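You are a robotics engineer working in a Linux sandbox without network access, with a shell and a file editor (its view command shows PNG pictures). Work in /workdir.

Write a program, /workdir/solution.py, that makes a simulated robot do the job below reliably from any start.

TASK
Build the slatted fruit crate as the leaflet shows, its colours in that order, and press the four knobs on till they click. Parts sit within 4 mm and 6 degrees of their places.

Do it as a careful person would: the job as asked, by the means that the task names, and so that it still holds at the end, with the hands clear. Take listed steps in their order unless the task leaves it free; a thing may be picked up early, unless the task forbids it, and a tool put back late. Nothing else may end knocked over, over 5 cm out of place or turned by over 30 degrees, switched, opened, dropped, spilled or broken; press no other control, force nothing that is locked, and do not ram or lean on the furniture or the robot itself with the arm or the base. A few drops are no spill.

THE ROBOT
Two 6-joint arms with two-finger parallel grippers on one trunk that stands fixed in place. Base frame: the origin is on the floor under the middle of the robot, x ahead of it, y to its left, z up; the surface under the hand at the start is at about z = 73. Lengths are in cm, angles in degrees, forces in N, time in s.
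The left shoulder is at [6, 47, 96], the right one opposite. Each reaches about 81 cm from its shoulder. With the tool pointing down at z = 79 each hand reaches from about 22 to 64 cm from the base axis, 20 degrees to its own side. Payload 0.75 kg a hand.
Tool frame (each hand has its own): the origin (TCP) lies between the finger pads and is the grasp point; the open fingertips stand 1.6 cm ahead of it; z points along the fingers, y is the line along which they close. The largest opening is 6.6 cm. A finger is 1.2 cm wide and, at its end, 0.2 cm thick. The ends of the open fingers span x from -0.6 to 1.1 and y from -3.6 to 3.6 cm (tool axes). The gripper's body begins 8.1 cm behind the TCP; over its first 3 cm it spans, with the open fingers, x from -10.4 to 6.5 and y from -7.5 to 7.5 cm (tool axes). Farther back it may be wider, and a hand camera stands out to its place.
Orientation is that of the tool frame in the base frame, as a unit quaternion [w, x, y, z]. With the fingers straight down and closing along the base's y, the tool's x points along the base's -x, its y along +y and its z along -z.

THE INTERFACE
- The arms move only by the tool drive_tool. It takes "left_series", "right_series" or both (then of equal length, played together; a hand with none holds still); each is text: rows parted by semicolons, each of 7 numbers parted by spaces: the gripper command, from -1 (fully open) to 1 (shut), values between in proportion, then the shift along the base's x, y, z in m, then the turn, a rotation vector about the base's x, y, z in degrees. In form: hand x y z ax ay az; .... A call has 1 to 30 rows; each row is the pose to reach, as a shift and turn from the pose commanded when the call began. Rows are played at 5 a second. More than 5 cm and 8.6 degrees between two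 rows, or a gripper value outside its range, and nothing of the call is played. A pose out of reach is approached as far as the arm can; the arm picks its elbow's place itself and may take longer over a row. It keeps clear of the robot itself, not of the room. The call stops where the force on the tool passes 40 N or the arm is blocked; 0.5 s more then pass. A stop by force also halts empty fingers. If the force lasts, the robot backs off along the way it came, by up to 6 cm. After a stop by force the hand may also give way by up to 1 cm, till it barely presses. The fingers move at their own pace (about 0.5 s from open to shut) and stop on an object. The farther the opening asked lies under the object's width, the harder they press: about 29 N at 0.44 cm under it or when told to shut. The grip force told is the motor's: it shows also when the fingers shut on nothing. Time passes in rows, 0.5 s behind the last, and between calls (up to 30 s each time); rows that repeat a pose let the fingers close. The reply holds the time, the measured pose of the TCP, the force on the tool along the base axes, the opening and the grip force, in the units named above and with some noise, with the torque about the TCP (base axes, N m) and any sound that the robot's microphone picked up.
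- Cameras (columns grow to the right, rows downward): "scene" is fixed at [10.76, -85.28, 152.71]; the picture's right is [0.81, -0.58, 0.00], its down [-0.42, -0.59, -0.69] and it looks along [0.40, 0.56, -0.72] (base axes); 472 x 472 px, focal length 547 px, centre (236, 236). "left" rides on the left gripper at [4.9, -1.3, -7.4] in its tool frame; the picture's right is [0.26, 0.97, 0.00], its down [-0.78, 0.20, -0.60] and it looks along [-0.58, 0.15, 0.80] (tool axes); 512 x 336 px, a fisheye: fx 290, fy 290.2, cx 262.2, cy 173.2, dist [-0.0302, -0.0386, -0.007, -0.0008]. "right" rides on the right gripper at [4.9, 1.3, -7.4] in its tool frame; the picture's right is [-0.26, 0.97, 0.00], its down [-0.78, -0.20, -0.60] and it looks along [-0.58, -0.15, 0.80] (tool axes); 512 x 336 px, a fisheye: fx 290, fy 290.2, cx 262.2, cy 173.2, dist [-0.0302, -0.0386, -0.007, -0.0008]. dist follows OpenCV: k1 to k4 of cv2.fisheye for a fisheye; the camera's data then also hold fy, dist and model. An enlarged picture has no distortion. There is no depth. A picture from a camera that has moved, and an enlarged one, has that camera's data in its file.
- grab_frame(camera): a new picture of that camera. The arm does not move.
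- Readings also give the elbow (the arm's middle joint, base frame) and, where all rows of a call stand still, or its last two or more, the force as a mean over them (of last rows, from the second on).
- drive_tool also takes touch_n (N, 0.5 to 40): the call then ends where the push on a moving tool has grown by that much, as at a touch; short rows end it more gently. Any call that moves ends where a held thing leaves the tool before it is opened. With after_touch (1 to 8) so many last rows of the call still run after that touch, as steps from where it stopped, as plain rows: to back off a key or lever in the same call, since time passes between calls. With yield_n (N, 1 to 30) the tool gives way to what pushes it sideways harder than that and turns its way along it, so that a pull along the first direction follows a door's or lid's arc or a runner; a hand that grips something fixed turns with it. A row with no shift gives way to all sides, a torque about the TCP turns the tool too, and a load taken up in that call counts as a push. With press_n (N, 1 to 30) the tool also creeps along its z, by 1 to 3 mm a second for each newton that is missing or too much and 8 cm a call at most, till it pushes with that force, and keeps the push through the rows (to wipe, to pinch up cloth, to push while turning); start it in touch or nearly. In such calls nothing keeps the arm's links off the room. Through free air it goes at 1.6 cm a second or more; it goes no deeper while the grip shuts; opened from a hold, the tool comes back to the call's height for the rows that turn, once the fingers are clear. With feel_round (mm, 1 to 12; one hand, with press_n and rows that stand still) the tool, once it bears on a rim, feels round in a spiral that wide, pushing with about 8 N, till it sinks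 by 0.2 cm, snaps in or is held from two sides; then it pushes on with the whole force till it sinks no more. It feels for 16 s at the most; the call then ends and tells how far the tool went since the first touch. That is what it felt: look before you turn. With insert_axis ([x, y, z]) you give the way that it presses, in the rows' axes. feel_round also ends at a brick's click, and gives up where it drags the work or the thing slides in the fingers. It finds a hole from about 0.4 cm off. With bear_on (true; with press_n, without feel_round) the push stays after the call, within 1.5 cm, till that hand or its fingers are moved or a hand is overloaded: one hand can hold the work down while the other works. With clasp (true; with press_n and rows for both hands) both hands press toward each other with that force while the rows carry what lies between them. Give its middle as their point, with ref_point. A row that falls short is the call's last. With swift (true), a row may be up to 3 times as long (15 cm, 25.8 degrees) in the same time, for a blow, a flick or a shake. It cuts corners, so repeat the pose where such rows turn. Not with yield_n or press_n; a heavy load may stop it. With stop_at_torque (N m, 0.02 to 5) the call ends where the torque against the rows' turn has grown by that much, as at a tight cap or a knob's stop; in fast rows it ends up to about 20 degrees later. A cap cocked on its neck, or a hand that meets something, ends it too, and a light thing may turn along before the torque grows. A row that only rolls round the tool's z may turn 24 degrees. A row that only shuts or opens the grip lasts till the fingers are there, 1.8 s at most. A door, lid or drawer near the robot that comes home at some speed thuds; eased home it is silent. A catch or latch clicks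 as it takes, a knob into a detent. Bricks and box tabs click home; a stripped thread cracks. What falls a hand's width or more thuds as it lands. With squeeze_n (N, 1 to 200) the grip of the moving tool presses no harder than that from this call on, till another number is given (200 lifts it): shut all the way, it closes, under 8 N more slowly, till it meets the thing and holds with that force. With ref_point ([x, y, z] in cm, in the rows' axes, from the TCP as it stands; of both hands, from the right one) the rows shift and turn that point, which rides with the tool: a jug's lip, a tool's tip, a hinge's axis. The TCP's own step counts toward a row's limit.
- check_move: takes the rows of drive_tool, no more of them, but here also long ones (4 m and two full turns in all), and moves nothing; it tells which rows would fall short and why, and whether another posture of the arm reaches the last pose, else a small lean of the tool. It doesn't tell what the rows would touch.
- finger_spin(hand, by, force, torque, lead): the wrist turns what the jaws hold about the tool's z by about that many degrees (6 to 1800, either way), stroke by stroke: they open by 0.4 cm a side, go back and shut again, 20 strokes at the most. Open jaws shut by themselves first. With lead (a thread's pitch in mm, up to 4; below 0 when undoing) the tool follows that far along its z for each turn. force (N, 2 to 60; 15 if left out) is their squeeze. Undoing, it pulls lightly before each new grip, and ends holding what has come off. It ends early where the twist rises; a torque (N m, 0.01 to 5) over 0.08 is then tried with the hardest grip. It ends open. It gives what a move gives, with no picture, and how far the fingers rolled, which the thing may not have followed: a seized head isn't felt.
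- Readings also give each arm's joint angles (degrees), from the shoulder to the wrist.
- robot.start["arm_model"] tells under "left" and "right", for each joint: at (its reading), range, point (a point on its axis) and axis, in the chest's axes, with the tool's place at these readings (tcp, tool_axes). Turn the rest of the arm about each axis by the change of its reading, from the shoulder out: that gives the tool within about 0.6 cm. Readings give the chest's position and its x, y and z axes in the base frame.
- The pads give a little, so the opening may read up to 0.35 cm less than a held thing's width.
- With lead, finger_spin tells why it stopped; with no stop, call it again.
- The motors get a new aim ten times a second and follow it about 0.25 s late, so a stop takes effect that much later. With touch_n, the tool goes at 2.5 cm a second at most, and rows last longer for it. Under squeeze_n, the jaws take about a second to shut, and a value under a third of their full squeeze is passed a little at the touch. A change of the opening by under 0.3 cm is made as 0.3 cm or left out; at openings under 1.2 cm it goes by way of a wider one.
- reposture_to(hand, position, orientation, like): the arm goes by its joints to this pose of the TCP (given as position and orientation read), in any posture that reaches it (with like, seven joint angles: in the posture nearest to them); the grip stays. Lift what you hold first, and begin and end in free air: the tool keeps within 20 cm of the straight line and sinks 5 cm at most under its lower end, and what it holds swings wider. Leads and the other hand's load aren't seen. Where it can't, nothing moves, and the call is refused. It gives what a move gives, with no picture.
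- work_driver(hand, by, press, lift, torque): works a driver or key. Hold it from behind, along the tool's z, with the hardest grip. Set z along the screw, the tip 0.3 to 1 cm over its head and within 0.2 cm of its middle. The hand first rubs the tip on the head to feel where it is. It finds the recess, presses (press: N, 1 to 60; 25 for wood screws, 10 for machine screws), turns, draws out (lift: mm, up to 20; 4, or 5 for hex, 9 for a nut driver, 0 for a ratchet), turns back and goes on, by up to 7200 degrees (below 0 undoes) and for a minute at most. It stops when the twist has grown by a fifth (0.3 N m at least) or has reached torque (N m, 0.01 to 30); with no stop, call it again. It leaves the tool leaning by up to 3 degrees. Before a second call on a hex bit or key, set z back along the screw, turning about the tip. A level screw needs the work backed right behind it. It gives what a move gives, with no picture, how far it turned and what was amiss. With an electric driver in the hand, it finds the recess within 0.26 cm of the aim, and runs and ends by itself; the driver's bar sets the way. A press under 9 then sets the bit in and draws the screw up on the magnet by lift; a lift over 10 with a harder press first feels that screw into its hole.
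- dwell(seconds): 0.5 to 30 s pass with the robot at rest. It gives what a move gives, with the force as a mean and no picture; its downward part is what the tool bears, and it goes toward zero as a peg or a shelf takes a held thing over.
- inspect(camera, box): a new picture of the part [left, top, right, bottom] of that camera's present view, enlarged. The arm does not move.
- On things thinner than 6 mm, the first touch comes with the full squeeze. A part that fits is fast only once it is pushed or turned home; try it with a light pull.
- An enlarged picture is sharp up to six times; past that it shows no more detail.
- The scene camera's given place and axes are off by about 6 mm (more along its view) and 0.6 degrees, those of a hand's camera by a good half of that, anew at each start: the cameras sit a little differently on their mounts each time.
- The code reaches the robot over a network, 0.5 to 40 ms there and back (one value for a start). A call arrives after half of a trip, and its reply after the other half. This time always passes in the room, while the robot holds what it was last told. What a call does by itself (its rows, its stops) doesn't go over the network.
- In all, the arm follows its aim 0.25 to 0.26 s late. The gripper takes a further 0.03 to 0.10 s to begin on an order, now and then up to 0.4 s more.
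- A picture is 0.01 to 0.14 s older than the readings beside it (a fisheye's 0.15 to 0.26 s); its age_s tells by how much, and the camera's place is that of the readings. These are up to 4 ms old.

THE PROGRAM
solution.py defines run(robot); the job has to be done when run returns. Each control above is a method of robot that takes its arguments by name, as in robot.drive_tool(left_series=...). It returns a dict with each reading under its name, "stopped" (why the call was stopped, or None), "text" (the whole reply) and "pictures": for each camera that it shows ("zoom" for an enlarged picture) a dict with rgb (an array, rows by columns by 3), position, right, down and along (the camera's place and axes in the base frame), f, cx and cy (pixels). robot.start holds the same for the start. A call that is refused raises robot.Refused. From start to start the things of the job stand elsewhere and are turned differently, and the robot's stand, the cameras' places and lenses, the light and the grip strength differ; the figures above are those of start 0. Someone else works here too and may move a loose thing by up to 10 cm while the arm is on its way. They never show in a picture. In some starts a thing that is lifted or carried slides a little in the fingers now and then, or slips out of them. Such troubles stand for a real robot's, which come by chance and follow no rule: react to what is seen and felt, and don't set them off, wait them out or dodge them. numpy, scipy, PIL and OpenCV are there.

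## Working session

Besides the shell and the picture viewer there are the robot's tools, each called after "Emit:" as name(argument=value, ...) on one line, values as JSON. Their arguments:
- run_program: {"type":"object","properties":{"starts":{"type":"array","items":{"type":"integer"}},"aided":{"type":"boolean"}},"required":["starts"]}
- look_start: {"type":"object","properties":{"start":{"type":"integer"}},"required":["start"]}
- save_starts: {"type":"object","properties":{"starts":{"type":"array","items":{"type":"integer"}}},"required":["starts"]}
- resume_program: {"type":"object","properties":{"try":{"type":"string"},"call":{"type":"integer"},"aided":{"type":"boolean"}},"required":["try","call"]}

Start 0 reads:
time: 0.0
left_position: [28.56, 5.35, 108.36]
left_orientation: [-0.003, 0.0, 1.0, 0.006]
left_ft_force: [0.2, -0.3, 0.5]
left_torque: [0.0, -0.04, 0.03]
left_opening: 6.6
left_finger_force: 0.1
left_joint angles: [61.6, 26.7, 0.0, 47.5, 0.0, 106.7, 61.5]
left_elbow: [15.0, 30.52, 120.12]
right_position: [36.16, -21.0, 103.76]
right_orientation: [-0.004, -0.002, 1.0, -0.003]
right_ft_force: [-0.3, 0.7, 0.0]
right_torque: [0.03, -0.02, 0.01]
right_opening: 6.6
right_finger_force: 0.0
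right_joint angles: [40.8, 8.0, 0.0, 84.2, 0.0, 88.5, 40.5]
right_elbow: [13.59, -40.39, 124.9]
chest position: [0.0, -0.0, 95.99]
chest axes: [[1.0, -0.0002, 0.0], [0.0002, 1.0, 0.0], [0.0, 0.0, 1.0]]
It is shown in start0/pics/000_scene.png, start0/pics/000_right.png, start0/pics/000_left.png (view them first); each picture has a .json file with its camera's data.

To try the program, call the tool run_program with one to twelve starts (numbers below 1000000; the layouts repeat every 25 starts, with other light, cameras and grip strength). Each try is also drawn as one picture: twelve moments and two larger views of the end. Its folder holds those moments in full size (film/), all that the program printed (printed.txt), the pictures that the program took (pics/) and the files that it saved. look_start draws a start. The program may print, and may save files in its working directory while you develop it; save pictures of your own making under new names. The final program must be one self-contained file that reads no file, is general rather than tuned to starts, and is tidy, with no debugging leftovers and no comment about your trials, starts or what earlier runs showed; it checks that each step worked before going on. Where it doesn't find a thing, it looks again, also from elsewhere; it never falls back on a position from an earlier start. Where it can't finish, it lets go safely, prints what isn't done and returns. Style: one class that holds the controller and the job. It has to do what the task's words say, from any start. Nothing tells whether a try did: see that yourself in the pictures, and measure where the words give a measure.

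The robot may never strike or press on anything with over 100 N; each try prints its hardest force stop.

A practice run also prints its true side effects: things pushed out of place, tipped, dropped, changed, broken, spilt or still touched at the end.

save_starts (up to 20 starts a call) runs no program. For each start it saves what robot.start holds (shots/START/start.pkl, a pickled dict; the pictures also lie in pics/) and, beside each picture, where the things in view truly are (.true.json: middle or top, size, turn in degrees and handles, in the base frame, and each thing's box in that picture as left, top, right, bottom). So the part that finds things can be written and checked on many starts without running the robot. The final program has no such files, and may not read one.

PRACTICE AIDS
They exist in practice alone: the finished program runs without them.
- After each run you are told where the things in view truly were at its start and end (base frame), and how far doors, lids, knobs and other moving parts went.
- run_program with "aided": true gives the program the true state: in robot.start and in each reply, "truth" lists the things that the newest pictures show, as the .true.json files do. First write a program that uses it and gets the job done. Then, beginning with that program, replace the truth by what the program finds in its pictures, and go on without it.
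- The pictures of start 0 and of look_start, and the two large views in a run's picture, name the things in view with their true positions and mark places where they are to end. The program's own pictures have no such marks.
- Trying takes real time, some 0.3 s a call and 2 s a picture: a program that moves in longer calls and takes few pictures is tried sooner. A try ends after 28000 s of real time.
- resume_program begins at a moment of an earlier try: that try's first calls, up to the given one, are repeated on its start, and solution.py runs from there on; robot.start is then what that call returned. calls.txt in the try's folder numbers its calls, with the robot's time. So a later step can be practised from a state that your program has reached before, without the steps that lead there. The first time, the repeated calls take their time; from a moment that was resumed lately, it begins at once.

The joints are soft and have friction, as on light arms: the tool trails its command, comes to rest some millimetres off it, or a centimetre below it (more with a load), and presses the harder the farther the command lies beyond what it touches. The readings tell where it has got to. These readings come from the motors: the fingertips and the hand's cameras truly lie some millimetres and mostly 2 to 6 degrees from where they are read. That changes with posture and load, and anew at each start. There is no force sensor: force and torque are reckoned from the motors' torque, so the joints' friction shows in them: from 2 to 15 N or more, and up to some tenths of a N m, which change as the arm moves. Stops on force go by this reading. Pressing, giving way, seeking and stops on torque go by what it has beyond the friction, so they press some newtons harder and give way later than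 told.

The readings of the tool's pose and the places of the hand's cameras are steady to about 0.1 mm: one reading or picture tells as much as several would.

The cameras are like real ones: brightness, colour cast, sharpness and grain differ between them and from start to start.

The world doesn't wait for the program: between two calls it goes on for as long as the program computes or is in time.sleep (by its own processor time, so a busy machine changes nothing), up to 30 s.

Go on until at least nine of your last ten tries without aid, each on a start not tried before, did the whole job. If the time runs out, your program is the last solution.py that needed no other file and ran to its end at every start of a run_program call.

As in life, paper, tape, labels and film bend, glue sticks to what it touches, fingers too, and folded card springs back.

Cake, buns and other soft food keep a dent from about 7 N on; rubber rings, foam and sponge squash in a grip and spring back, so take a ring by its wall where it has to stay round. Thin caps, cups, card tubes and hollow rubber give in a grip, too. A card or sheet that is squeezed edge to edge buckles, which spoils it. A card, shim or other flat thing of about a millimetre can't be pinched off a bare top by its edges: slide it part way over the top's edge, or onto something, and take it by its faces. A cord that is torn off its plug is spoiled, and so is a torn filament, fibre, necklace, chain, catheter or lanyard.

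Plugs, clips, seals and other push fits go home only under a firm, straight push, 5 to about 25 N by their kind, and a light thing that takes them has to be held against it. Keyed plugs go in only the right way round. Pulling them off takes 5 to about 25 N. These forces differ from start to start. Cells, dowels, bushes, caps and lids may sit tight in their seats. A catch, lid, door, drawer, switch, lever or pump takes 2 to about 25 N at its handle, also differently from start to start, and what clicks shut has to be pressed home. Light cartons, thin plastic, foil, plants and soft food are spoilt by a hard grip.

```bash
cd /workdir; ls -laR . | head -50; cat start0/pics/*.json; nproc; free -g; python3 -V
```

```text
.:
total 16
drwxr-xr-x  4 agent agent 4096 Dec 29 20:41 .
drwxr-xr-x 22 root  root  4096 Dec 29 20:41 ..
drwxr-xr-x  2 agent agent 4096 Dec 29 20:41 pics
drwxr-xr-x  3 agent agent 4096 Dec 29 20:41 start0

./pics:
total 8
drwxr-xr-x 2 agent agent 4096 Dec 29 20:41 .
drwxr-xr-x 4 agent agent 4096 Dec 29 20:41 ..

./start0:
total 12
drwxr-xr-x 3 agent agent 4096 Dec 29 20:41 .
drwxr-xr-x 4 agent agent 4096 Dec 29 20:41 ..
drwxr-xr-x 2 agent agent 4096 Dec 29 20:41 pics

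./start0/pics:
total 924
drwxr-xr-x 2 agent agent   4096 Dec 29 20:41 .
drwxr-xr-x 3 agent agent   4096 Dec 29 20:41 ..
-rw-r--r-- 1 agent agent    273 Jan  1  1970 000_left.json
-rw-r--r-- 1 agent agent 259713 Jan  1  1970 000_left.png
-rw-r--r-- 1 agent agent    277 Jan  1  1970 000_right.json
-rw-r--r-- 1 agent agent 264930 Jan  1  1970 000_right.png
-rw-r--r-- 1 agent agent    197 Jan  1  1970 000_scene.json
-rw-r--r-- 1 agent agent 396477 Jan  1  1970 000_scene.png
{"position": [23.79, 3.94, 115.73], "right": [-0.2555, 0.9668, 0.0136], "down": [0.7797, 0.1976, 0.5941], "along": [0.5717, 0.1624, -0.8042], "f": 290.0, "cx": 262.2, "cy": 173.2, "fy": 290.2, "dist": [-0.0302, -0.0386, -0.007, -0.0008], "model": "fisheye", "age_s": 0.178}{"position": [31.33, -19.62, 111.17], "right": [0.2515, 0.9678, -0.0091], "down": [0.7817, -0.1976, 0.5916], "along": [0.5707, -0.1559, -0.8062], "f": 290.0, "cx": 262.2, "cy": 173.2, "fy": 290.2, "dist": [-0.0302, -0.0386, -0.007, -0.0008], "model": "fisheye", "age_s": 0.176}{"position": [10.76, -85.28, 152.71], "right": [0.8148, -0.5797, 0.0], "down": [-0.4188, -0.5887, -0.6914], "along": [0.4008, 0.5634, -0.7224], "f": 547.3, "cx": 236.0, "cy": 236.0, "age_s": 0.088}2
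               total        used        free      shared  buff/cache   available
Mem:               3           0           3           0           0           3
Swap:              0           0           0
Python 3.13.15
```

View /workdir/start0/pics/000_scene.png

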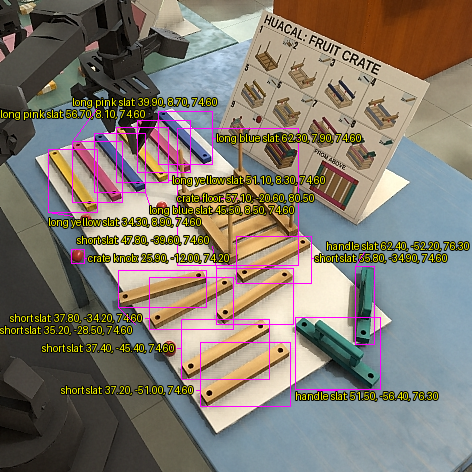

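View /workdir/start0/pics/000_right.png

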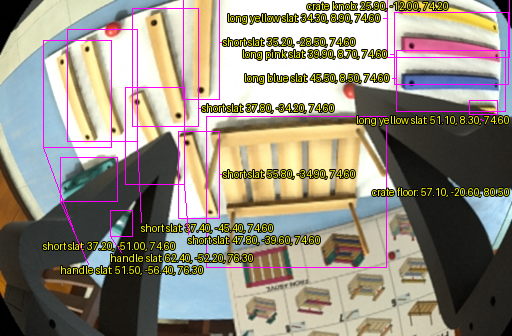

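View /workdir/start0/pics/000_left.png

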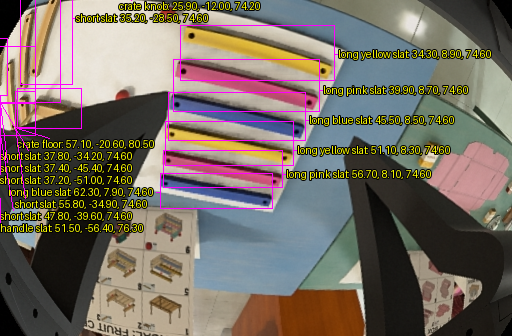

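Emit:
save_starts(starts=[0,1,2,3,4,5,6,7,8,9,10,11])

```text
shots/0: start.pkl, pics/000_scene.true.json, pics/000_right.true.json, pics/000_left.true.json
shots/1: start.pkl, pics/000_scene.true.json, pics/000_right.true.json, pics/000_left.true.json
shots/2: start.pkl, pics/000_scene.true.json, pics/000_right.true.json, pics/000_left.true.json
shots/3: start.pkl, pics/000_scene.true.json, pics/000_right.true.json, pics/000_left.true.json
shots/4: start.pkl, pics/000_scene.true.json, pics/000_right.true.json, pics/000_left.true.json
shots/5: start.pkl, pics/000_scene.true.json, pics/000_right.true.json, pics/000_left.true.json
shots/6: start.pkl, pics/000_scene.true.json, pics/000_right.true.json, pics/000_left.true.json
shots/7: start.pkl, pics/000_scene.true.json, pics/000_right.true.json, pics/000_left.true.json
shots/8: start.pkl, pics/000_scene.true.json, pics/000_right.true.json, pics/000_left.true.json
shots/9: start.pkl, pics/000_scene.true.json, pics/000_right.true.json, pics/000_left.true.json
shots/10: start.pkl, pics/000_scene.true.json, pics/000_right.true.json, pics/000_left.true.json
shots/11: start.pkl, pics/000_scene.true.json, pics/000_right.true.json, pics/000_left.true.json
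```

Emit:
look_start(start=1)

```text
time: 0.0
left_position: [33.54, 11.31, 99.59]
left_orientation: [-0.004, 0.001, 1.0, 0.006]
left_ft_force: [0.1, 0.3, 0.2]
left_torque: [0.0, -0.03, -0.01]
left_opening: 6.6
left_finger_force: 0.1
left_joint angles: [52.3, 19.2, 0.0, 76.2, 0.0, 85.4, 52.2]
left_elbow: [15.49, 34.69, 122.39]
right_position: [35.84, -21.52, 99.57]
right_orientation: [-0.004, 0.0, 1.0, -0.004]
right_ft_force: [0.5, -0.6, -0.4]
right_torque: [0.04, -0.04, -0.04]
right_opening: 6.6
right_finger_force: 0.0
right_joint angles: [40.5, 7.8, 0.0, 92.6, 0.0, 80.3, 40.4]
right_elbow: [13.6, -40.49, 124.9]
chest position: [-0.0, -0.02, 96.0]
chest axes: [[1.0, -0.0002, 0.0], [0.0002, 1.0, 0.0], [0.0, 0.0, 1.0]]
pictures: runs/002_start1/pics/000_scene.png, runs/002_start1/pics/000_right.png, runs/002_start1/pics/000_left.png
```

```bash
cd /workdir; cat shots/0/pics/000_scene.true.json; echo; ls shots/0/pics; python3 -c "
import pickle
d=pickle.load(open('shots/0/start.pkl','rb'))
for k,v in d.items():
    if k=='pictures':
        for c,p in v.items(): print(c,{a:(b.shape if hasattr(b,'shape') else b) for a,b in p.items()})
    else: print(k,repr(v))
"; pip list 2>/dev/null
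```

```text
{"time_s": 0.0, "things": [{"name": "crate floor", "centre": [57.1, -20.6, 80.5], "size": [21.8, 15.8, 13.2], "yaw": -96.0, "tilt": 0, "foot_top_z": [73.9, 87.1], "box": [177, 128, 298, 265]}, {"name": "short slat", "centre": [37.8, -34.2, 74.6], "size": [15.8, 2.2, 1.4], "yaw": -2.0, "tilt": 0, "foot_top_z": [73.9, 75.3], "box": [149, 277, 233, 329]}, {"name": "short slat", "centre": [35.2, -28.5, 74.6], "size": [15.8, 2.2, 1.4], "yaw": -15.0, "tilt": 0, "foot_top_z": [73.9, 75.3], "box": [118, 270, 206, 307]}, {"name": "long blue slat", "centre": [62.3, 7.9, 74.6], "size": [21.8, 2.2, 1.4], "yaw": -92.0, "tilt": 0, "foot_top_z": [73.9, 75.3], "box": [158, 111, 212, 164]}, {"name": "long blue slat", "centre": [45.5, 8.5, 74.6], "size": [21.8, 2.2, 1.4], "yaw": -92.0, "tilt": 0, "foot_top_z": [73.9, 75.3], "box": [94, 133, 145, 192]}, {"name": "short slat", "centre": [37.4, -45.4, 74.6], "size": [15.8, 2.2, 1.4], "yaw": -2.0, "tilt": 0, "foot_top_z": [73.9, 75.3], "box": [181, 319, 269, 379]}, {"name": "short slat", "centre": [37.2, -51.0, 74.6], "size": [15.8, 2.2, 1.4], "yaw": -2.0, "tilt": 0, "foot_top_z": [73.9, 75.3], "box": [200, 342, 290, 406]}, {"name": "long yellow slat", "centre": [51.1, 8.3, 74.6], "size": [21.8, 2.2, 1.4], "yaw": -92.0, "tilt": 0, "foot_top_z": [73.9, 75.3], "box": [116, 127, 168, 182]}, {"name": "long yellow slat", "centre": [34.3, 8.9, 74.6], "size": [21.8, 2.2, 1.4], "yaw": -92.0, "tilt": 0, "foot_top_z": [73.9, 75.3], "box": [48, 149, 97, 212]}, {"name": "short slat", "centre": [55.8, -34.9, 74.6], "size": [15.8, 2.2, 1.4], "yaw": -2.0, "tilt": 0, "foot_top_z": [73.9, 75.3], "box": [236, 236, 311, 283]}, {"name": "short slat", "centre": [47.8, -39.6, 74.6], "size": [15.8, 2.2, 1.4], "yaw": 2.0, "tilt": 0, "foot_top_z": [73.9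, 75.3], "box": [216, 268, 293, 324]}, {"name": "long pink slat", "centre": [56.7, 8.1, 74.6], "size": [21.8, 2.2, 1.4], "yaw": -92.0, "tilt": 0, "foot_top_z": [73.9, 75.3], "box": [137, 120, 190, 172]}, {"name": "long pink slat", "centre": [39.9, 8.7, 74.6], "size": [21.8, 2.2, 1.4], "yaw": -92.0, "tilt": 0, "foot_top_z": [73.9, 75.3], "box": [72, 141, 122, 202]}, {"name": "handle slat", "centre": [62.4, -52.2, 76.3], "size": [15.8, 2.2, 4.8], "yaw": -138.0, "tilt": 0, "foot_top_z": [73.9, 78.7], "box": [355, 266, 374, 344]}, {"name": "handle slat", "centre": [51.5, -56.4, 76.3], "size": [15.8, 2.2, 4.8], "yaw": -81.0, "tilt": 0, "foot_top_z": [73.9, 78.7], "box": [295, 317, 380, 389]}, {"name": "crate knob", "centre": [25.9, -12.0, 74.2], "size": [2.3, 2.3, 2.2], "yaw": 142.0, "tilt": 112, "foot_top_z": [72.3, 76.1], "box": [71, 249, 84, 263]}]}
000_left.json
000_left.png
000_left.true.json
000_right.json
000_right.png
000_right.true.json
000_scene.json
000_scene.png
000_scene.true.json
stopped None
text 'time: 0.0\nleft_position: [28.56, 5.35, 108.36]\nleft_orientation: [-0.003, 0.0, 1.0, 0.006]\nleft_ft_force: [0.2, -0.3, 0.5]\nleft_torque: [0.0, -0.04, 0.03]\nleft_opening: 6.6\nleft_finger_force: 0.1\nleft_joint angles: [61.6, 26.7, 0.0, 47.5, 0.0, 106.7, 61.5]\nleft_elbow: [15.0, 30.52, 120.12]\nright_position: [36.16, -21.0, 103.76]\nright_orientation: [-0.004, -0.002, 1.0, -0.003]\nright_ft_force: [-0.3, 0.7, 0.0]\nright_torque: [0.03, -0.02, 0.01]\nright_opening: 6.6\nright_finger_force: 0.0\nright_joint angles: [40.8, 8.0, 0.0, 84.2, 0.0, 88.5, 40.5]\nright_elbow: [13.59, -40.39, 124.9]\nchest position: [0.0, -0.0, 95.99]\nchest axes: [[1.0, -0.0002, 0.0], [0.0002, 1.0, 0.0], [0.0, 0.0, 1.0]]'
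time 0.0
left_position [28.56, 5.35, 108.36]
left_orientation [-0.003, 0.0, 1.0, 0.006]
left_ft_force [0.2, -0.3, 0.5]
left_torque [0.0, -0.04, 0.03]
left_opening 6.6
left_finger_force 0.1
left_joint angles [61.6, 26.7, 0.0, 47.5, 0.0, 106.7, 61.5]
left_elbow [15.0, 30.52, 120.12]
right_position [36.16, -21.0, 103.76]
right_orientation [-0.004, -0.002, 1.0, -0.003]
right_ft_force [-0.3, 0.7, 0.0]
right_torque [0.03, -0.02, 0.01]
right_opening 6.6
right_finger_force 0.0
right_joint angles [40.8, 8.0, 0.0, 84.2, 0.0, 88.5, 40.5]
right_elbow [13.59, -40.39, 124.9]
chest position [0.0, -0.0, 95.99]
chest axes [[1.0, -0.0002, 0.0], [0.0002, 1.0, 0.0], [0.0, 0.0, 1.0]]
scene {'position': (3,), 'right': (3,), 'down': (3,), 'along': (3,), 'f': 547.3, 'cx': 236.0, 'cy': 236.0, 'age_s': 0.088, 'rgb': (472, 472, 3)}
right {'position': (3,), 'right': (3,), 'down': (3,), 'along': (3,), 'f': 290.0, 'cx': 262.2, 'cy': 173.2, 'fy': 290.2, 'dist': (4,), 'model': 'fisheye', 'age_s': 0.176, 'rgb': (336, 512, 3)}
left {'position': (3,), 'right': (3,), 'down': (3,), 'along': (3,), 'f': 290.0, 'cx': 262.2, 'cy': 173.2, 'fy': 290.2, 'dist': (4,), 'model': 'fisheye', 'age_s': 0.178, 'rgb': (336, 512, 3)}
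arm_model {'left': {'at': [61.55, 26.65, 0.0, 47.51, 0.04, 106.66, 61.49], 'range': [[-175.0, 175.0], [-104.0, 70.0], [0.0, 0.0], [2.0, 178.0], [-175.0, 175.0], [-105.0, 126.0], [-175.0, 175.0]], 'point': [[6.0, 47.0, -4.8], [6.0, 47.0, 0.0], [6.0, 47.0, 0.0], [14.94, 30.49, 24.14], [24.11, 13.57, 29.6], [28.69, 5.11, 32.33], [28.61, 5.24, 21.86]], 'axis': [[0.0, 0.0, -1.0], [0.8793, 0.4763, 0.0], [0.0, 0.0, 0.0], [0.8793, 0.4763, 0.0], [-0.4582, 0.8459, -0.2729], [0.8794, 0.4761, -0.0007], [0.0074, -0.0123, 0.9999]], 'slides': [False, False, False, False, False, False, False], 'tcp': [28.55, 5.36, 12.36], 'tool_axes': [[-1.0, 0.0004, 0.0067], [0.0005, 0.9999, 0.0123], [-0.0067, 0.0123, -0.9999]]}, 'right': {'at': [40.75, 8.02, 0.0, 84.16, 0.04, 88.5, 40.46], 'range': [[-175.0, 175.0], [-104.0, 70.0], [0.0, 0.0], [2.0, 178.0], [-175.0, 175.0], [-105.0, 126.0], [-175.0, 175.0]], 'point': [[6.0, -47.0, -4.81], [6.0, -47.0, 0.0], [6.0, -47.0, 0.0], [13.64, -40.42, 28.88], [28.78, -27.37, 28.12], [36.35, -20.85, 27.74], [36.25, -20.92, 17.26]], 'axis': [[0.0, 0.0, 1.0], [-0.6528, 0.7575, 0.0], [0.0, 0.0, 0.0], [-0.6528, 0.7575, 0.0], [0.757, 0.6523, -0.038], [-0.6528, 0.7575, 0.0007], [-0.0094, -0.0072, -0.9999]], 'slides': [False, False, False, False, False, False, False], 'tcp': [36.17, -20.99, 7.76], 'tool_axes': [[-1.0, -0.0043, 0.0086], [-0.0044, 1.0, -0.0072], [-0.0086, -0.0072, -0.9999]]}}
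```

View /workdir/runs/002_start1/pics/000_scene.png

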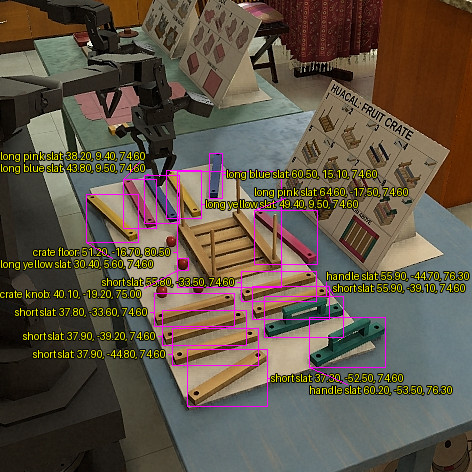

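```bash
cd /workdir; cat > solution.py <<'E'
import numpy as np, pickle
from PIL import Image
def run(robot):
    for i,b in enumerate([[225,5,425,230],[250,30,340,120],[310,55,410,155],[230,90,330,190],[290,120,390,220],[170,120,310,270],[280,255,400,395],[50,180,190,280]]):
        r=robot.inspect(camera='scene',box=b)
        print(r['text'], {k:(v.shape if hasattr(v,'shape') and v.size>5 else v) for k,v in r['pictures']['zoom'].items()})
    r=robot.inspect(camera='right',box=[190,110,400,270])
    print(r['text'], {k:(v.shape if hasattr(v,'shape') and v.size>5 else v) for k,v in r['pictures']['zoom'].items()})
    r=robot.grab_frame(camera='right')
    print(r.keys(), r['text'])
    print([a for a in dir(robot) if not a.startswith('_')])
E
python3 -c "
from PIL import Image
W=Image.new('RGB',(472*4,472*3))
for i in range(12):
    W.paste(Image.open(f'shots/{i}/pics/000_scene.png'),(472*(i%4),472*(i//4)))
W.save('pics/all.png')
"
```

```text
(no output)
```

Emit:
run_program(starts=[0], aided=true)

```text
start 0: the program ran to its end; ended at 0 s after 10 calls; force stops 0; side effects: none; picture: runs/003_start0/film.png
truly, at the start (base frame, cm): crate floor middle [57.1, -20.6, 80.5], turned -96.0 degrees; short slat middle [37.8, -34.2, 74.6], turned -2.0 degrees; short slat middle [35.2, -28.5, 74.6], turned -15.0 degrees; long blue slat middle [62.3, 7.9, 74.6], turned -92.0 degrees; long blue slat middle [45.5, 8.5, 74.6], turned -92.0 degrees; short slat middle [37.4, -45.4, 74.6], turned -2.0 degrees; short slat middle [37.2, -51.0, 74.6], turned -2.0 degrees; long yellow slat middle [51.1, 8.3, 74.6], turned -92.0 degrees; long yellow slat middle [34.3, 8.9, 74.6], turned -92.0 degrees; short slat middle [55.8, -34.9, 74.6], turned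 -2.0 degrees; short slat middle [47.8, -39.6, 74.6], turned 2.0 degrees; long pink slat middle [56.7, 8.1, 74.6], turned -92.0 degrees; long pink slat middle [39.9, 8.7, 74.6], turned -92.0 degrees; handle slat middle [62.4, -52.2, 76.3], turned -138.0 degrees; handle slat middle [51.5, -56.4, 76.3], turned -81.0 degrees; crate knob middle [25.9, -12.0, 74.2], turned 142.0 degrees
truly, at the end (base frame, cm): crate floor middle [57.1, -20.6, 80.5], turned -96.0 degrees; short slat middle [37.8, -34.2, 74.6], turned -2.0 degrees; short slat middle [35.2, -28.5, 74.6], turned -15.0 degrees; long blue slat middle [62.3, 7.9, 74.6], turned -92.0 degrees; long blue slat middle [45.5, 8.5, 74.6], turned -92.0 degrees; short slat middle [37.4, -45.4, 74.6], turned -2.0 degrees; short slat middle [37.2, -51.0, 74.6], turned -2.0 degrees; long yellow slat middle [51.1, 8.3, 74.6], turned -92.0 degrees; long yellow slat middle [34.3, 8.9, 74.6], turned -92.0 degrees; short slat middle [55.8, -34.9, 74.6], turned -2.0 degrees; short slat middle [47.8, -39.6, 74.6], turned 2.0 degrees; long pink slat middle [56.7, 8.1, 74.6], turned -92.0 degrees; long pink slat middle [39.9, 8.7, 74.6], turned -92.0 degrees; handle slat middle [62.4, -52.2, 76.3], turned -138.0 degrees; handle slat middle [51.5, -56.4, 76.3], turned -81.0 degrees; crate knob middle [25.9, -12.0, 74.2], turned 142.0 degrees
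 has an f, cx and cy of its own {'position': array([ 10.76, -85.28, 152.71]), 'right': array([ 0.8148, -0.5797,  0.    ]), 'down': array([-0.4188, -0.5887, -0.6914]), 'along': array([ 0.4008,  0.5634, -0.7224]), 'f': 2870.5, 'cx': -73.4, 'cy': 1080.4, 'age_s': 0.061, 'rgb': (472, 472, 3)}
4.72 times; it has an f, cx and cy of its own {'position': array([ 10.76, -85.28, 152.71]), 'right': array([ 0.8148, -0.5797,  0.    ]), 'down': array([-0.4188, -0.5887, -0.6914]), 'along': array([ 0.4008,  0.5634, -0.7224]), 'f': 2583.5, 'cx': -349.3, 'cy': 854.3, 'age_s': 0.071, 'rgb': (472, 472, 3)}
4.72 times; it has an f, cx and cy of its own {'position': array([ 10.76, -85.28, 152.71]), 'right': array([ 0.8148, -0.5797,  0.    ]), 'down': array([-0.4188, -0.5887, -0.6914]), 'along': array([ 0.4008,  0.5634, -0.7224]), 'f': 2583.5, 'cx': 28.3, 'cy': 689.1, 'age_s': 0.081, 'rgb': (472, 472, 3)}
4.72 times; it has an f, cx and cy of its own {'position': array([ 10.76, -85.28, 152.71]), 'right': array([ 0.8148, -0.5797,  0.    ]), 'down': array([-0.4188, -0.5887, -0.6914]), 'along': array([ 0.4008,  0.5634, -0.7224]), 'f': 2583.5, 'cx': -254.9, 'cy': 547.5, 'age_s': 0.101, 'rgb': (472, 472, 3)}
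3.15 times; it has an f, cx and cy of its own {'position': array([ 10.76, -85.28, 152.71]), 'right': array([ 0.8148, -0.5797,  0.    ]), 'down': array([-0.4188, -0.5887, -0.6914]), 'along': array([ 0.4008,  0.5634, -0.7224]), 'f': 1722.3, 'cx': 223.4, 'cy': 365.0, 'age_s': 0.044, 'rgb': (472, 472, 3)}
3.37 times; it has an f, cx and cy of its own {'position': array([ 10.76, -85.28, 152.71]), 'right': array([ 0.8148, -0.5797,  0.    ]), 'down': array([-0.4188, -0.5887, -0.6914]), 'along': array([ 0.4008,  0.5634, -0.7224]), 'f': 1845.3, 'cx': -114.6, 'cy': -64.1, 'age_s': 0.054, 'rgb': (472, 472, 3)}
3.37 times; it has an f, cx and cy of its own {'position': array([ 10.76, -85.28, 152.71]), 'right': array([ 0.8148, -0.5797,  0.    ]), 'down': array([-0.4188, -0.5887, -0.6914]), 'along': array([ 0.4008,  0.5634, -0.7224]), 'f': 1845.3, 'cx': 627.1, 'cy': 256.2, 'age_s': 0.064, 'rgb': (472, 472, 3)}
2.17 times; it has an f, cx and cy of its own {'position': array([ 31.34, -19.61, 111.17]), 'right': array([ 0.2513,  0.9679, -0.0091]), 'down': array([ 0.7817, -0.1974,  0.5915]), 'along': array([ 0.5708, -0.1558, -0.8062]), 'f': 629.2, 'cx': 167.2, 'cy': 211.5, 'age_s': 0.172, 'rgb': (512, 512, 3)}
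dict_keys(['stopped', 'text', 'taken', 'truth', 'pictures']) taken
['Refused', 'start']
```

View /workdir/pics/all.png

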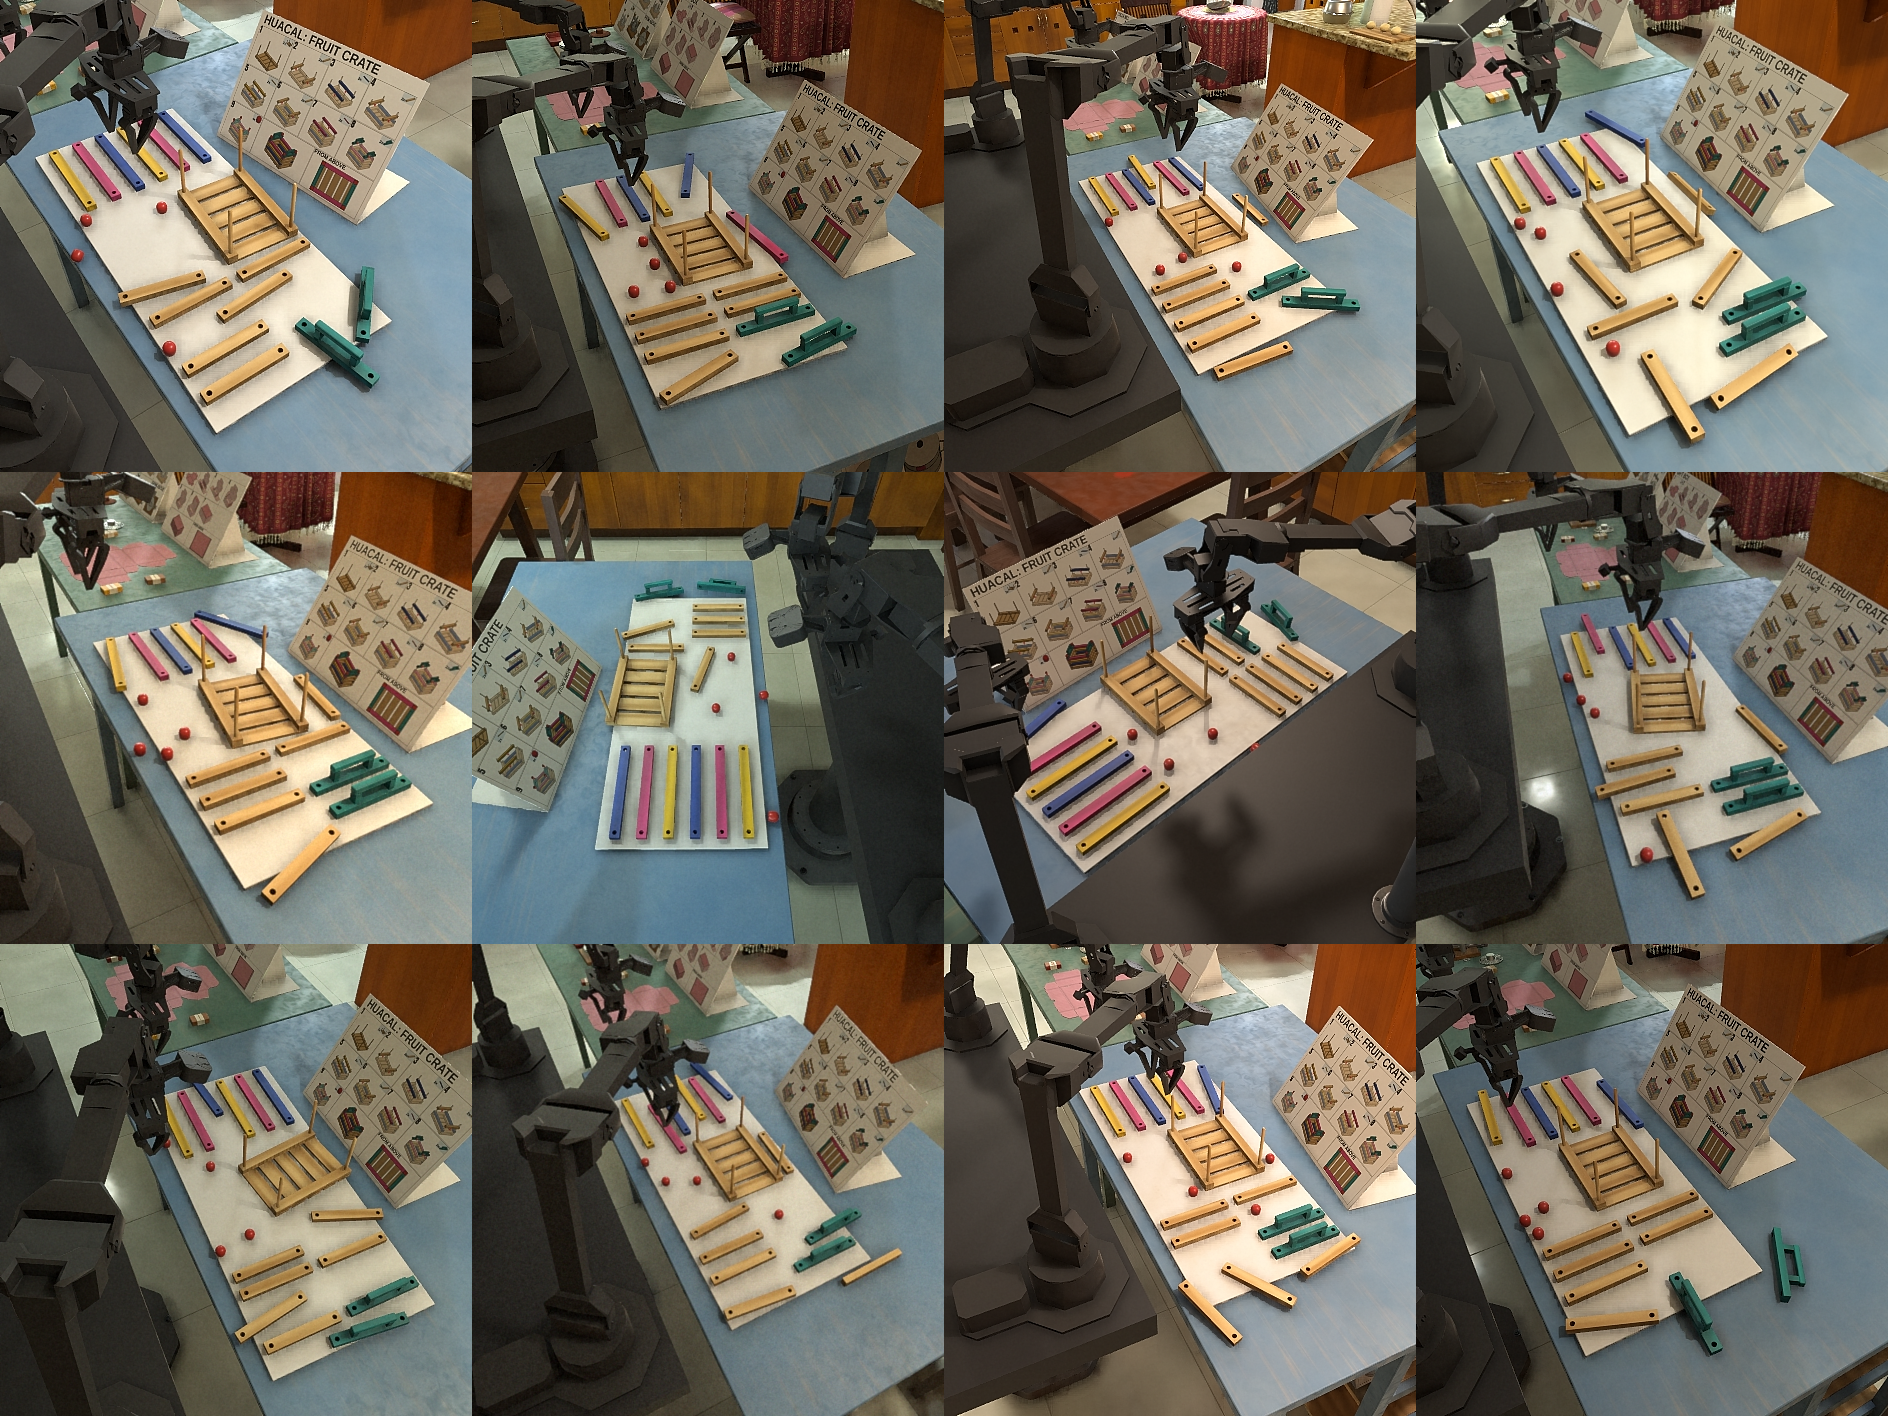

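```bash
cd /workdir; ls runs/003_start0 runs/003_start0/pics; cat runs/003_start0/calls.txt; python3 -c "
from PIL import Image
import glob
fs=sorted(glob.glob('runs/003_start0/pics/*zoom*.png'))
print(fs)
W=Image.new('RGB',(512*3,512*3))
for i,f in enumerate(fs):
    W.paste(Image.open(f),(512*(i%3),512*(i//3)))
W.save('pics/a.png')
"
```

```text
runs/003_start0:
calls.txt
film
film.png
pics
printed.txt
solution.py

runs/003_start0/pics:
000_left.json
000_left.png
000_right.json
000_right.png
000_scene.json
000_scene.png
001_zoom.json
001_zoom.png
002_zoom.json
002_zoom.png
003_zoom.json
003_zoom.png
004_zoom.json
004_zoom.png
005_zoom.json
005_zoom.png
006_zoom.json
006_zoom.png
007_zoom.json
007_zoom.png
008_zoom.json
008_zoom.png
009_zoom.json
009_zoom.png
010_right.json
010_right.png
1 0.0 s inspect
2 0.0 s inspect
3 0.1 s inspect
4 0.1 s inspect
5 0.1 s inspect
6 0.1 s inspect
7 0.1 s inspect
8 0.1 s inspect
9 0.1 s inspect
10 0.1 s grab_frame
['runs/003_start0/pics/001_zoom.png', 'runs/003_start0/pics/002_zoom.png', 'runs/003_start0/pics/003_zoom.png', 'runs/003_start0/pics/004_zoom.png', 'runs/003_start0/pics/005_zoom.png', 'runs/003_start0/pics/006_zoom.png', 'runs/003_start0/pics/007_zoom.png', 'runs/003_start0/pics/008_zoom.png', 'runs/003_start0/pics/009_zoom.png']
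```

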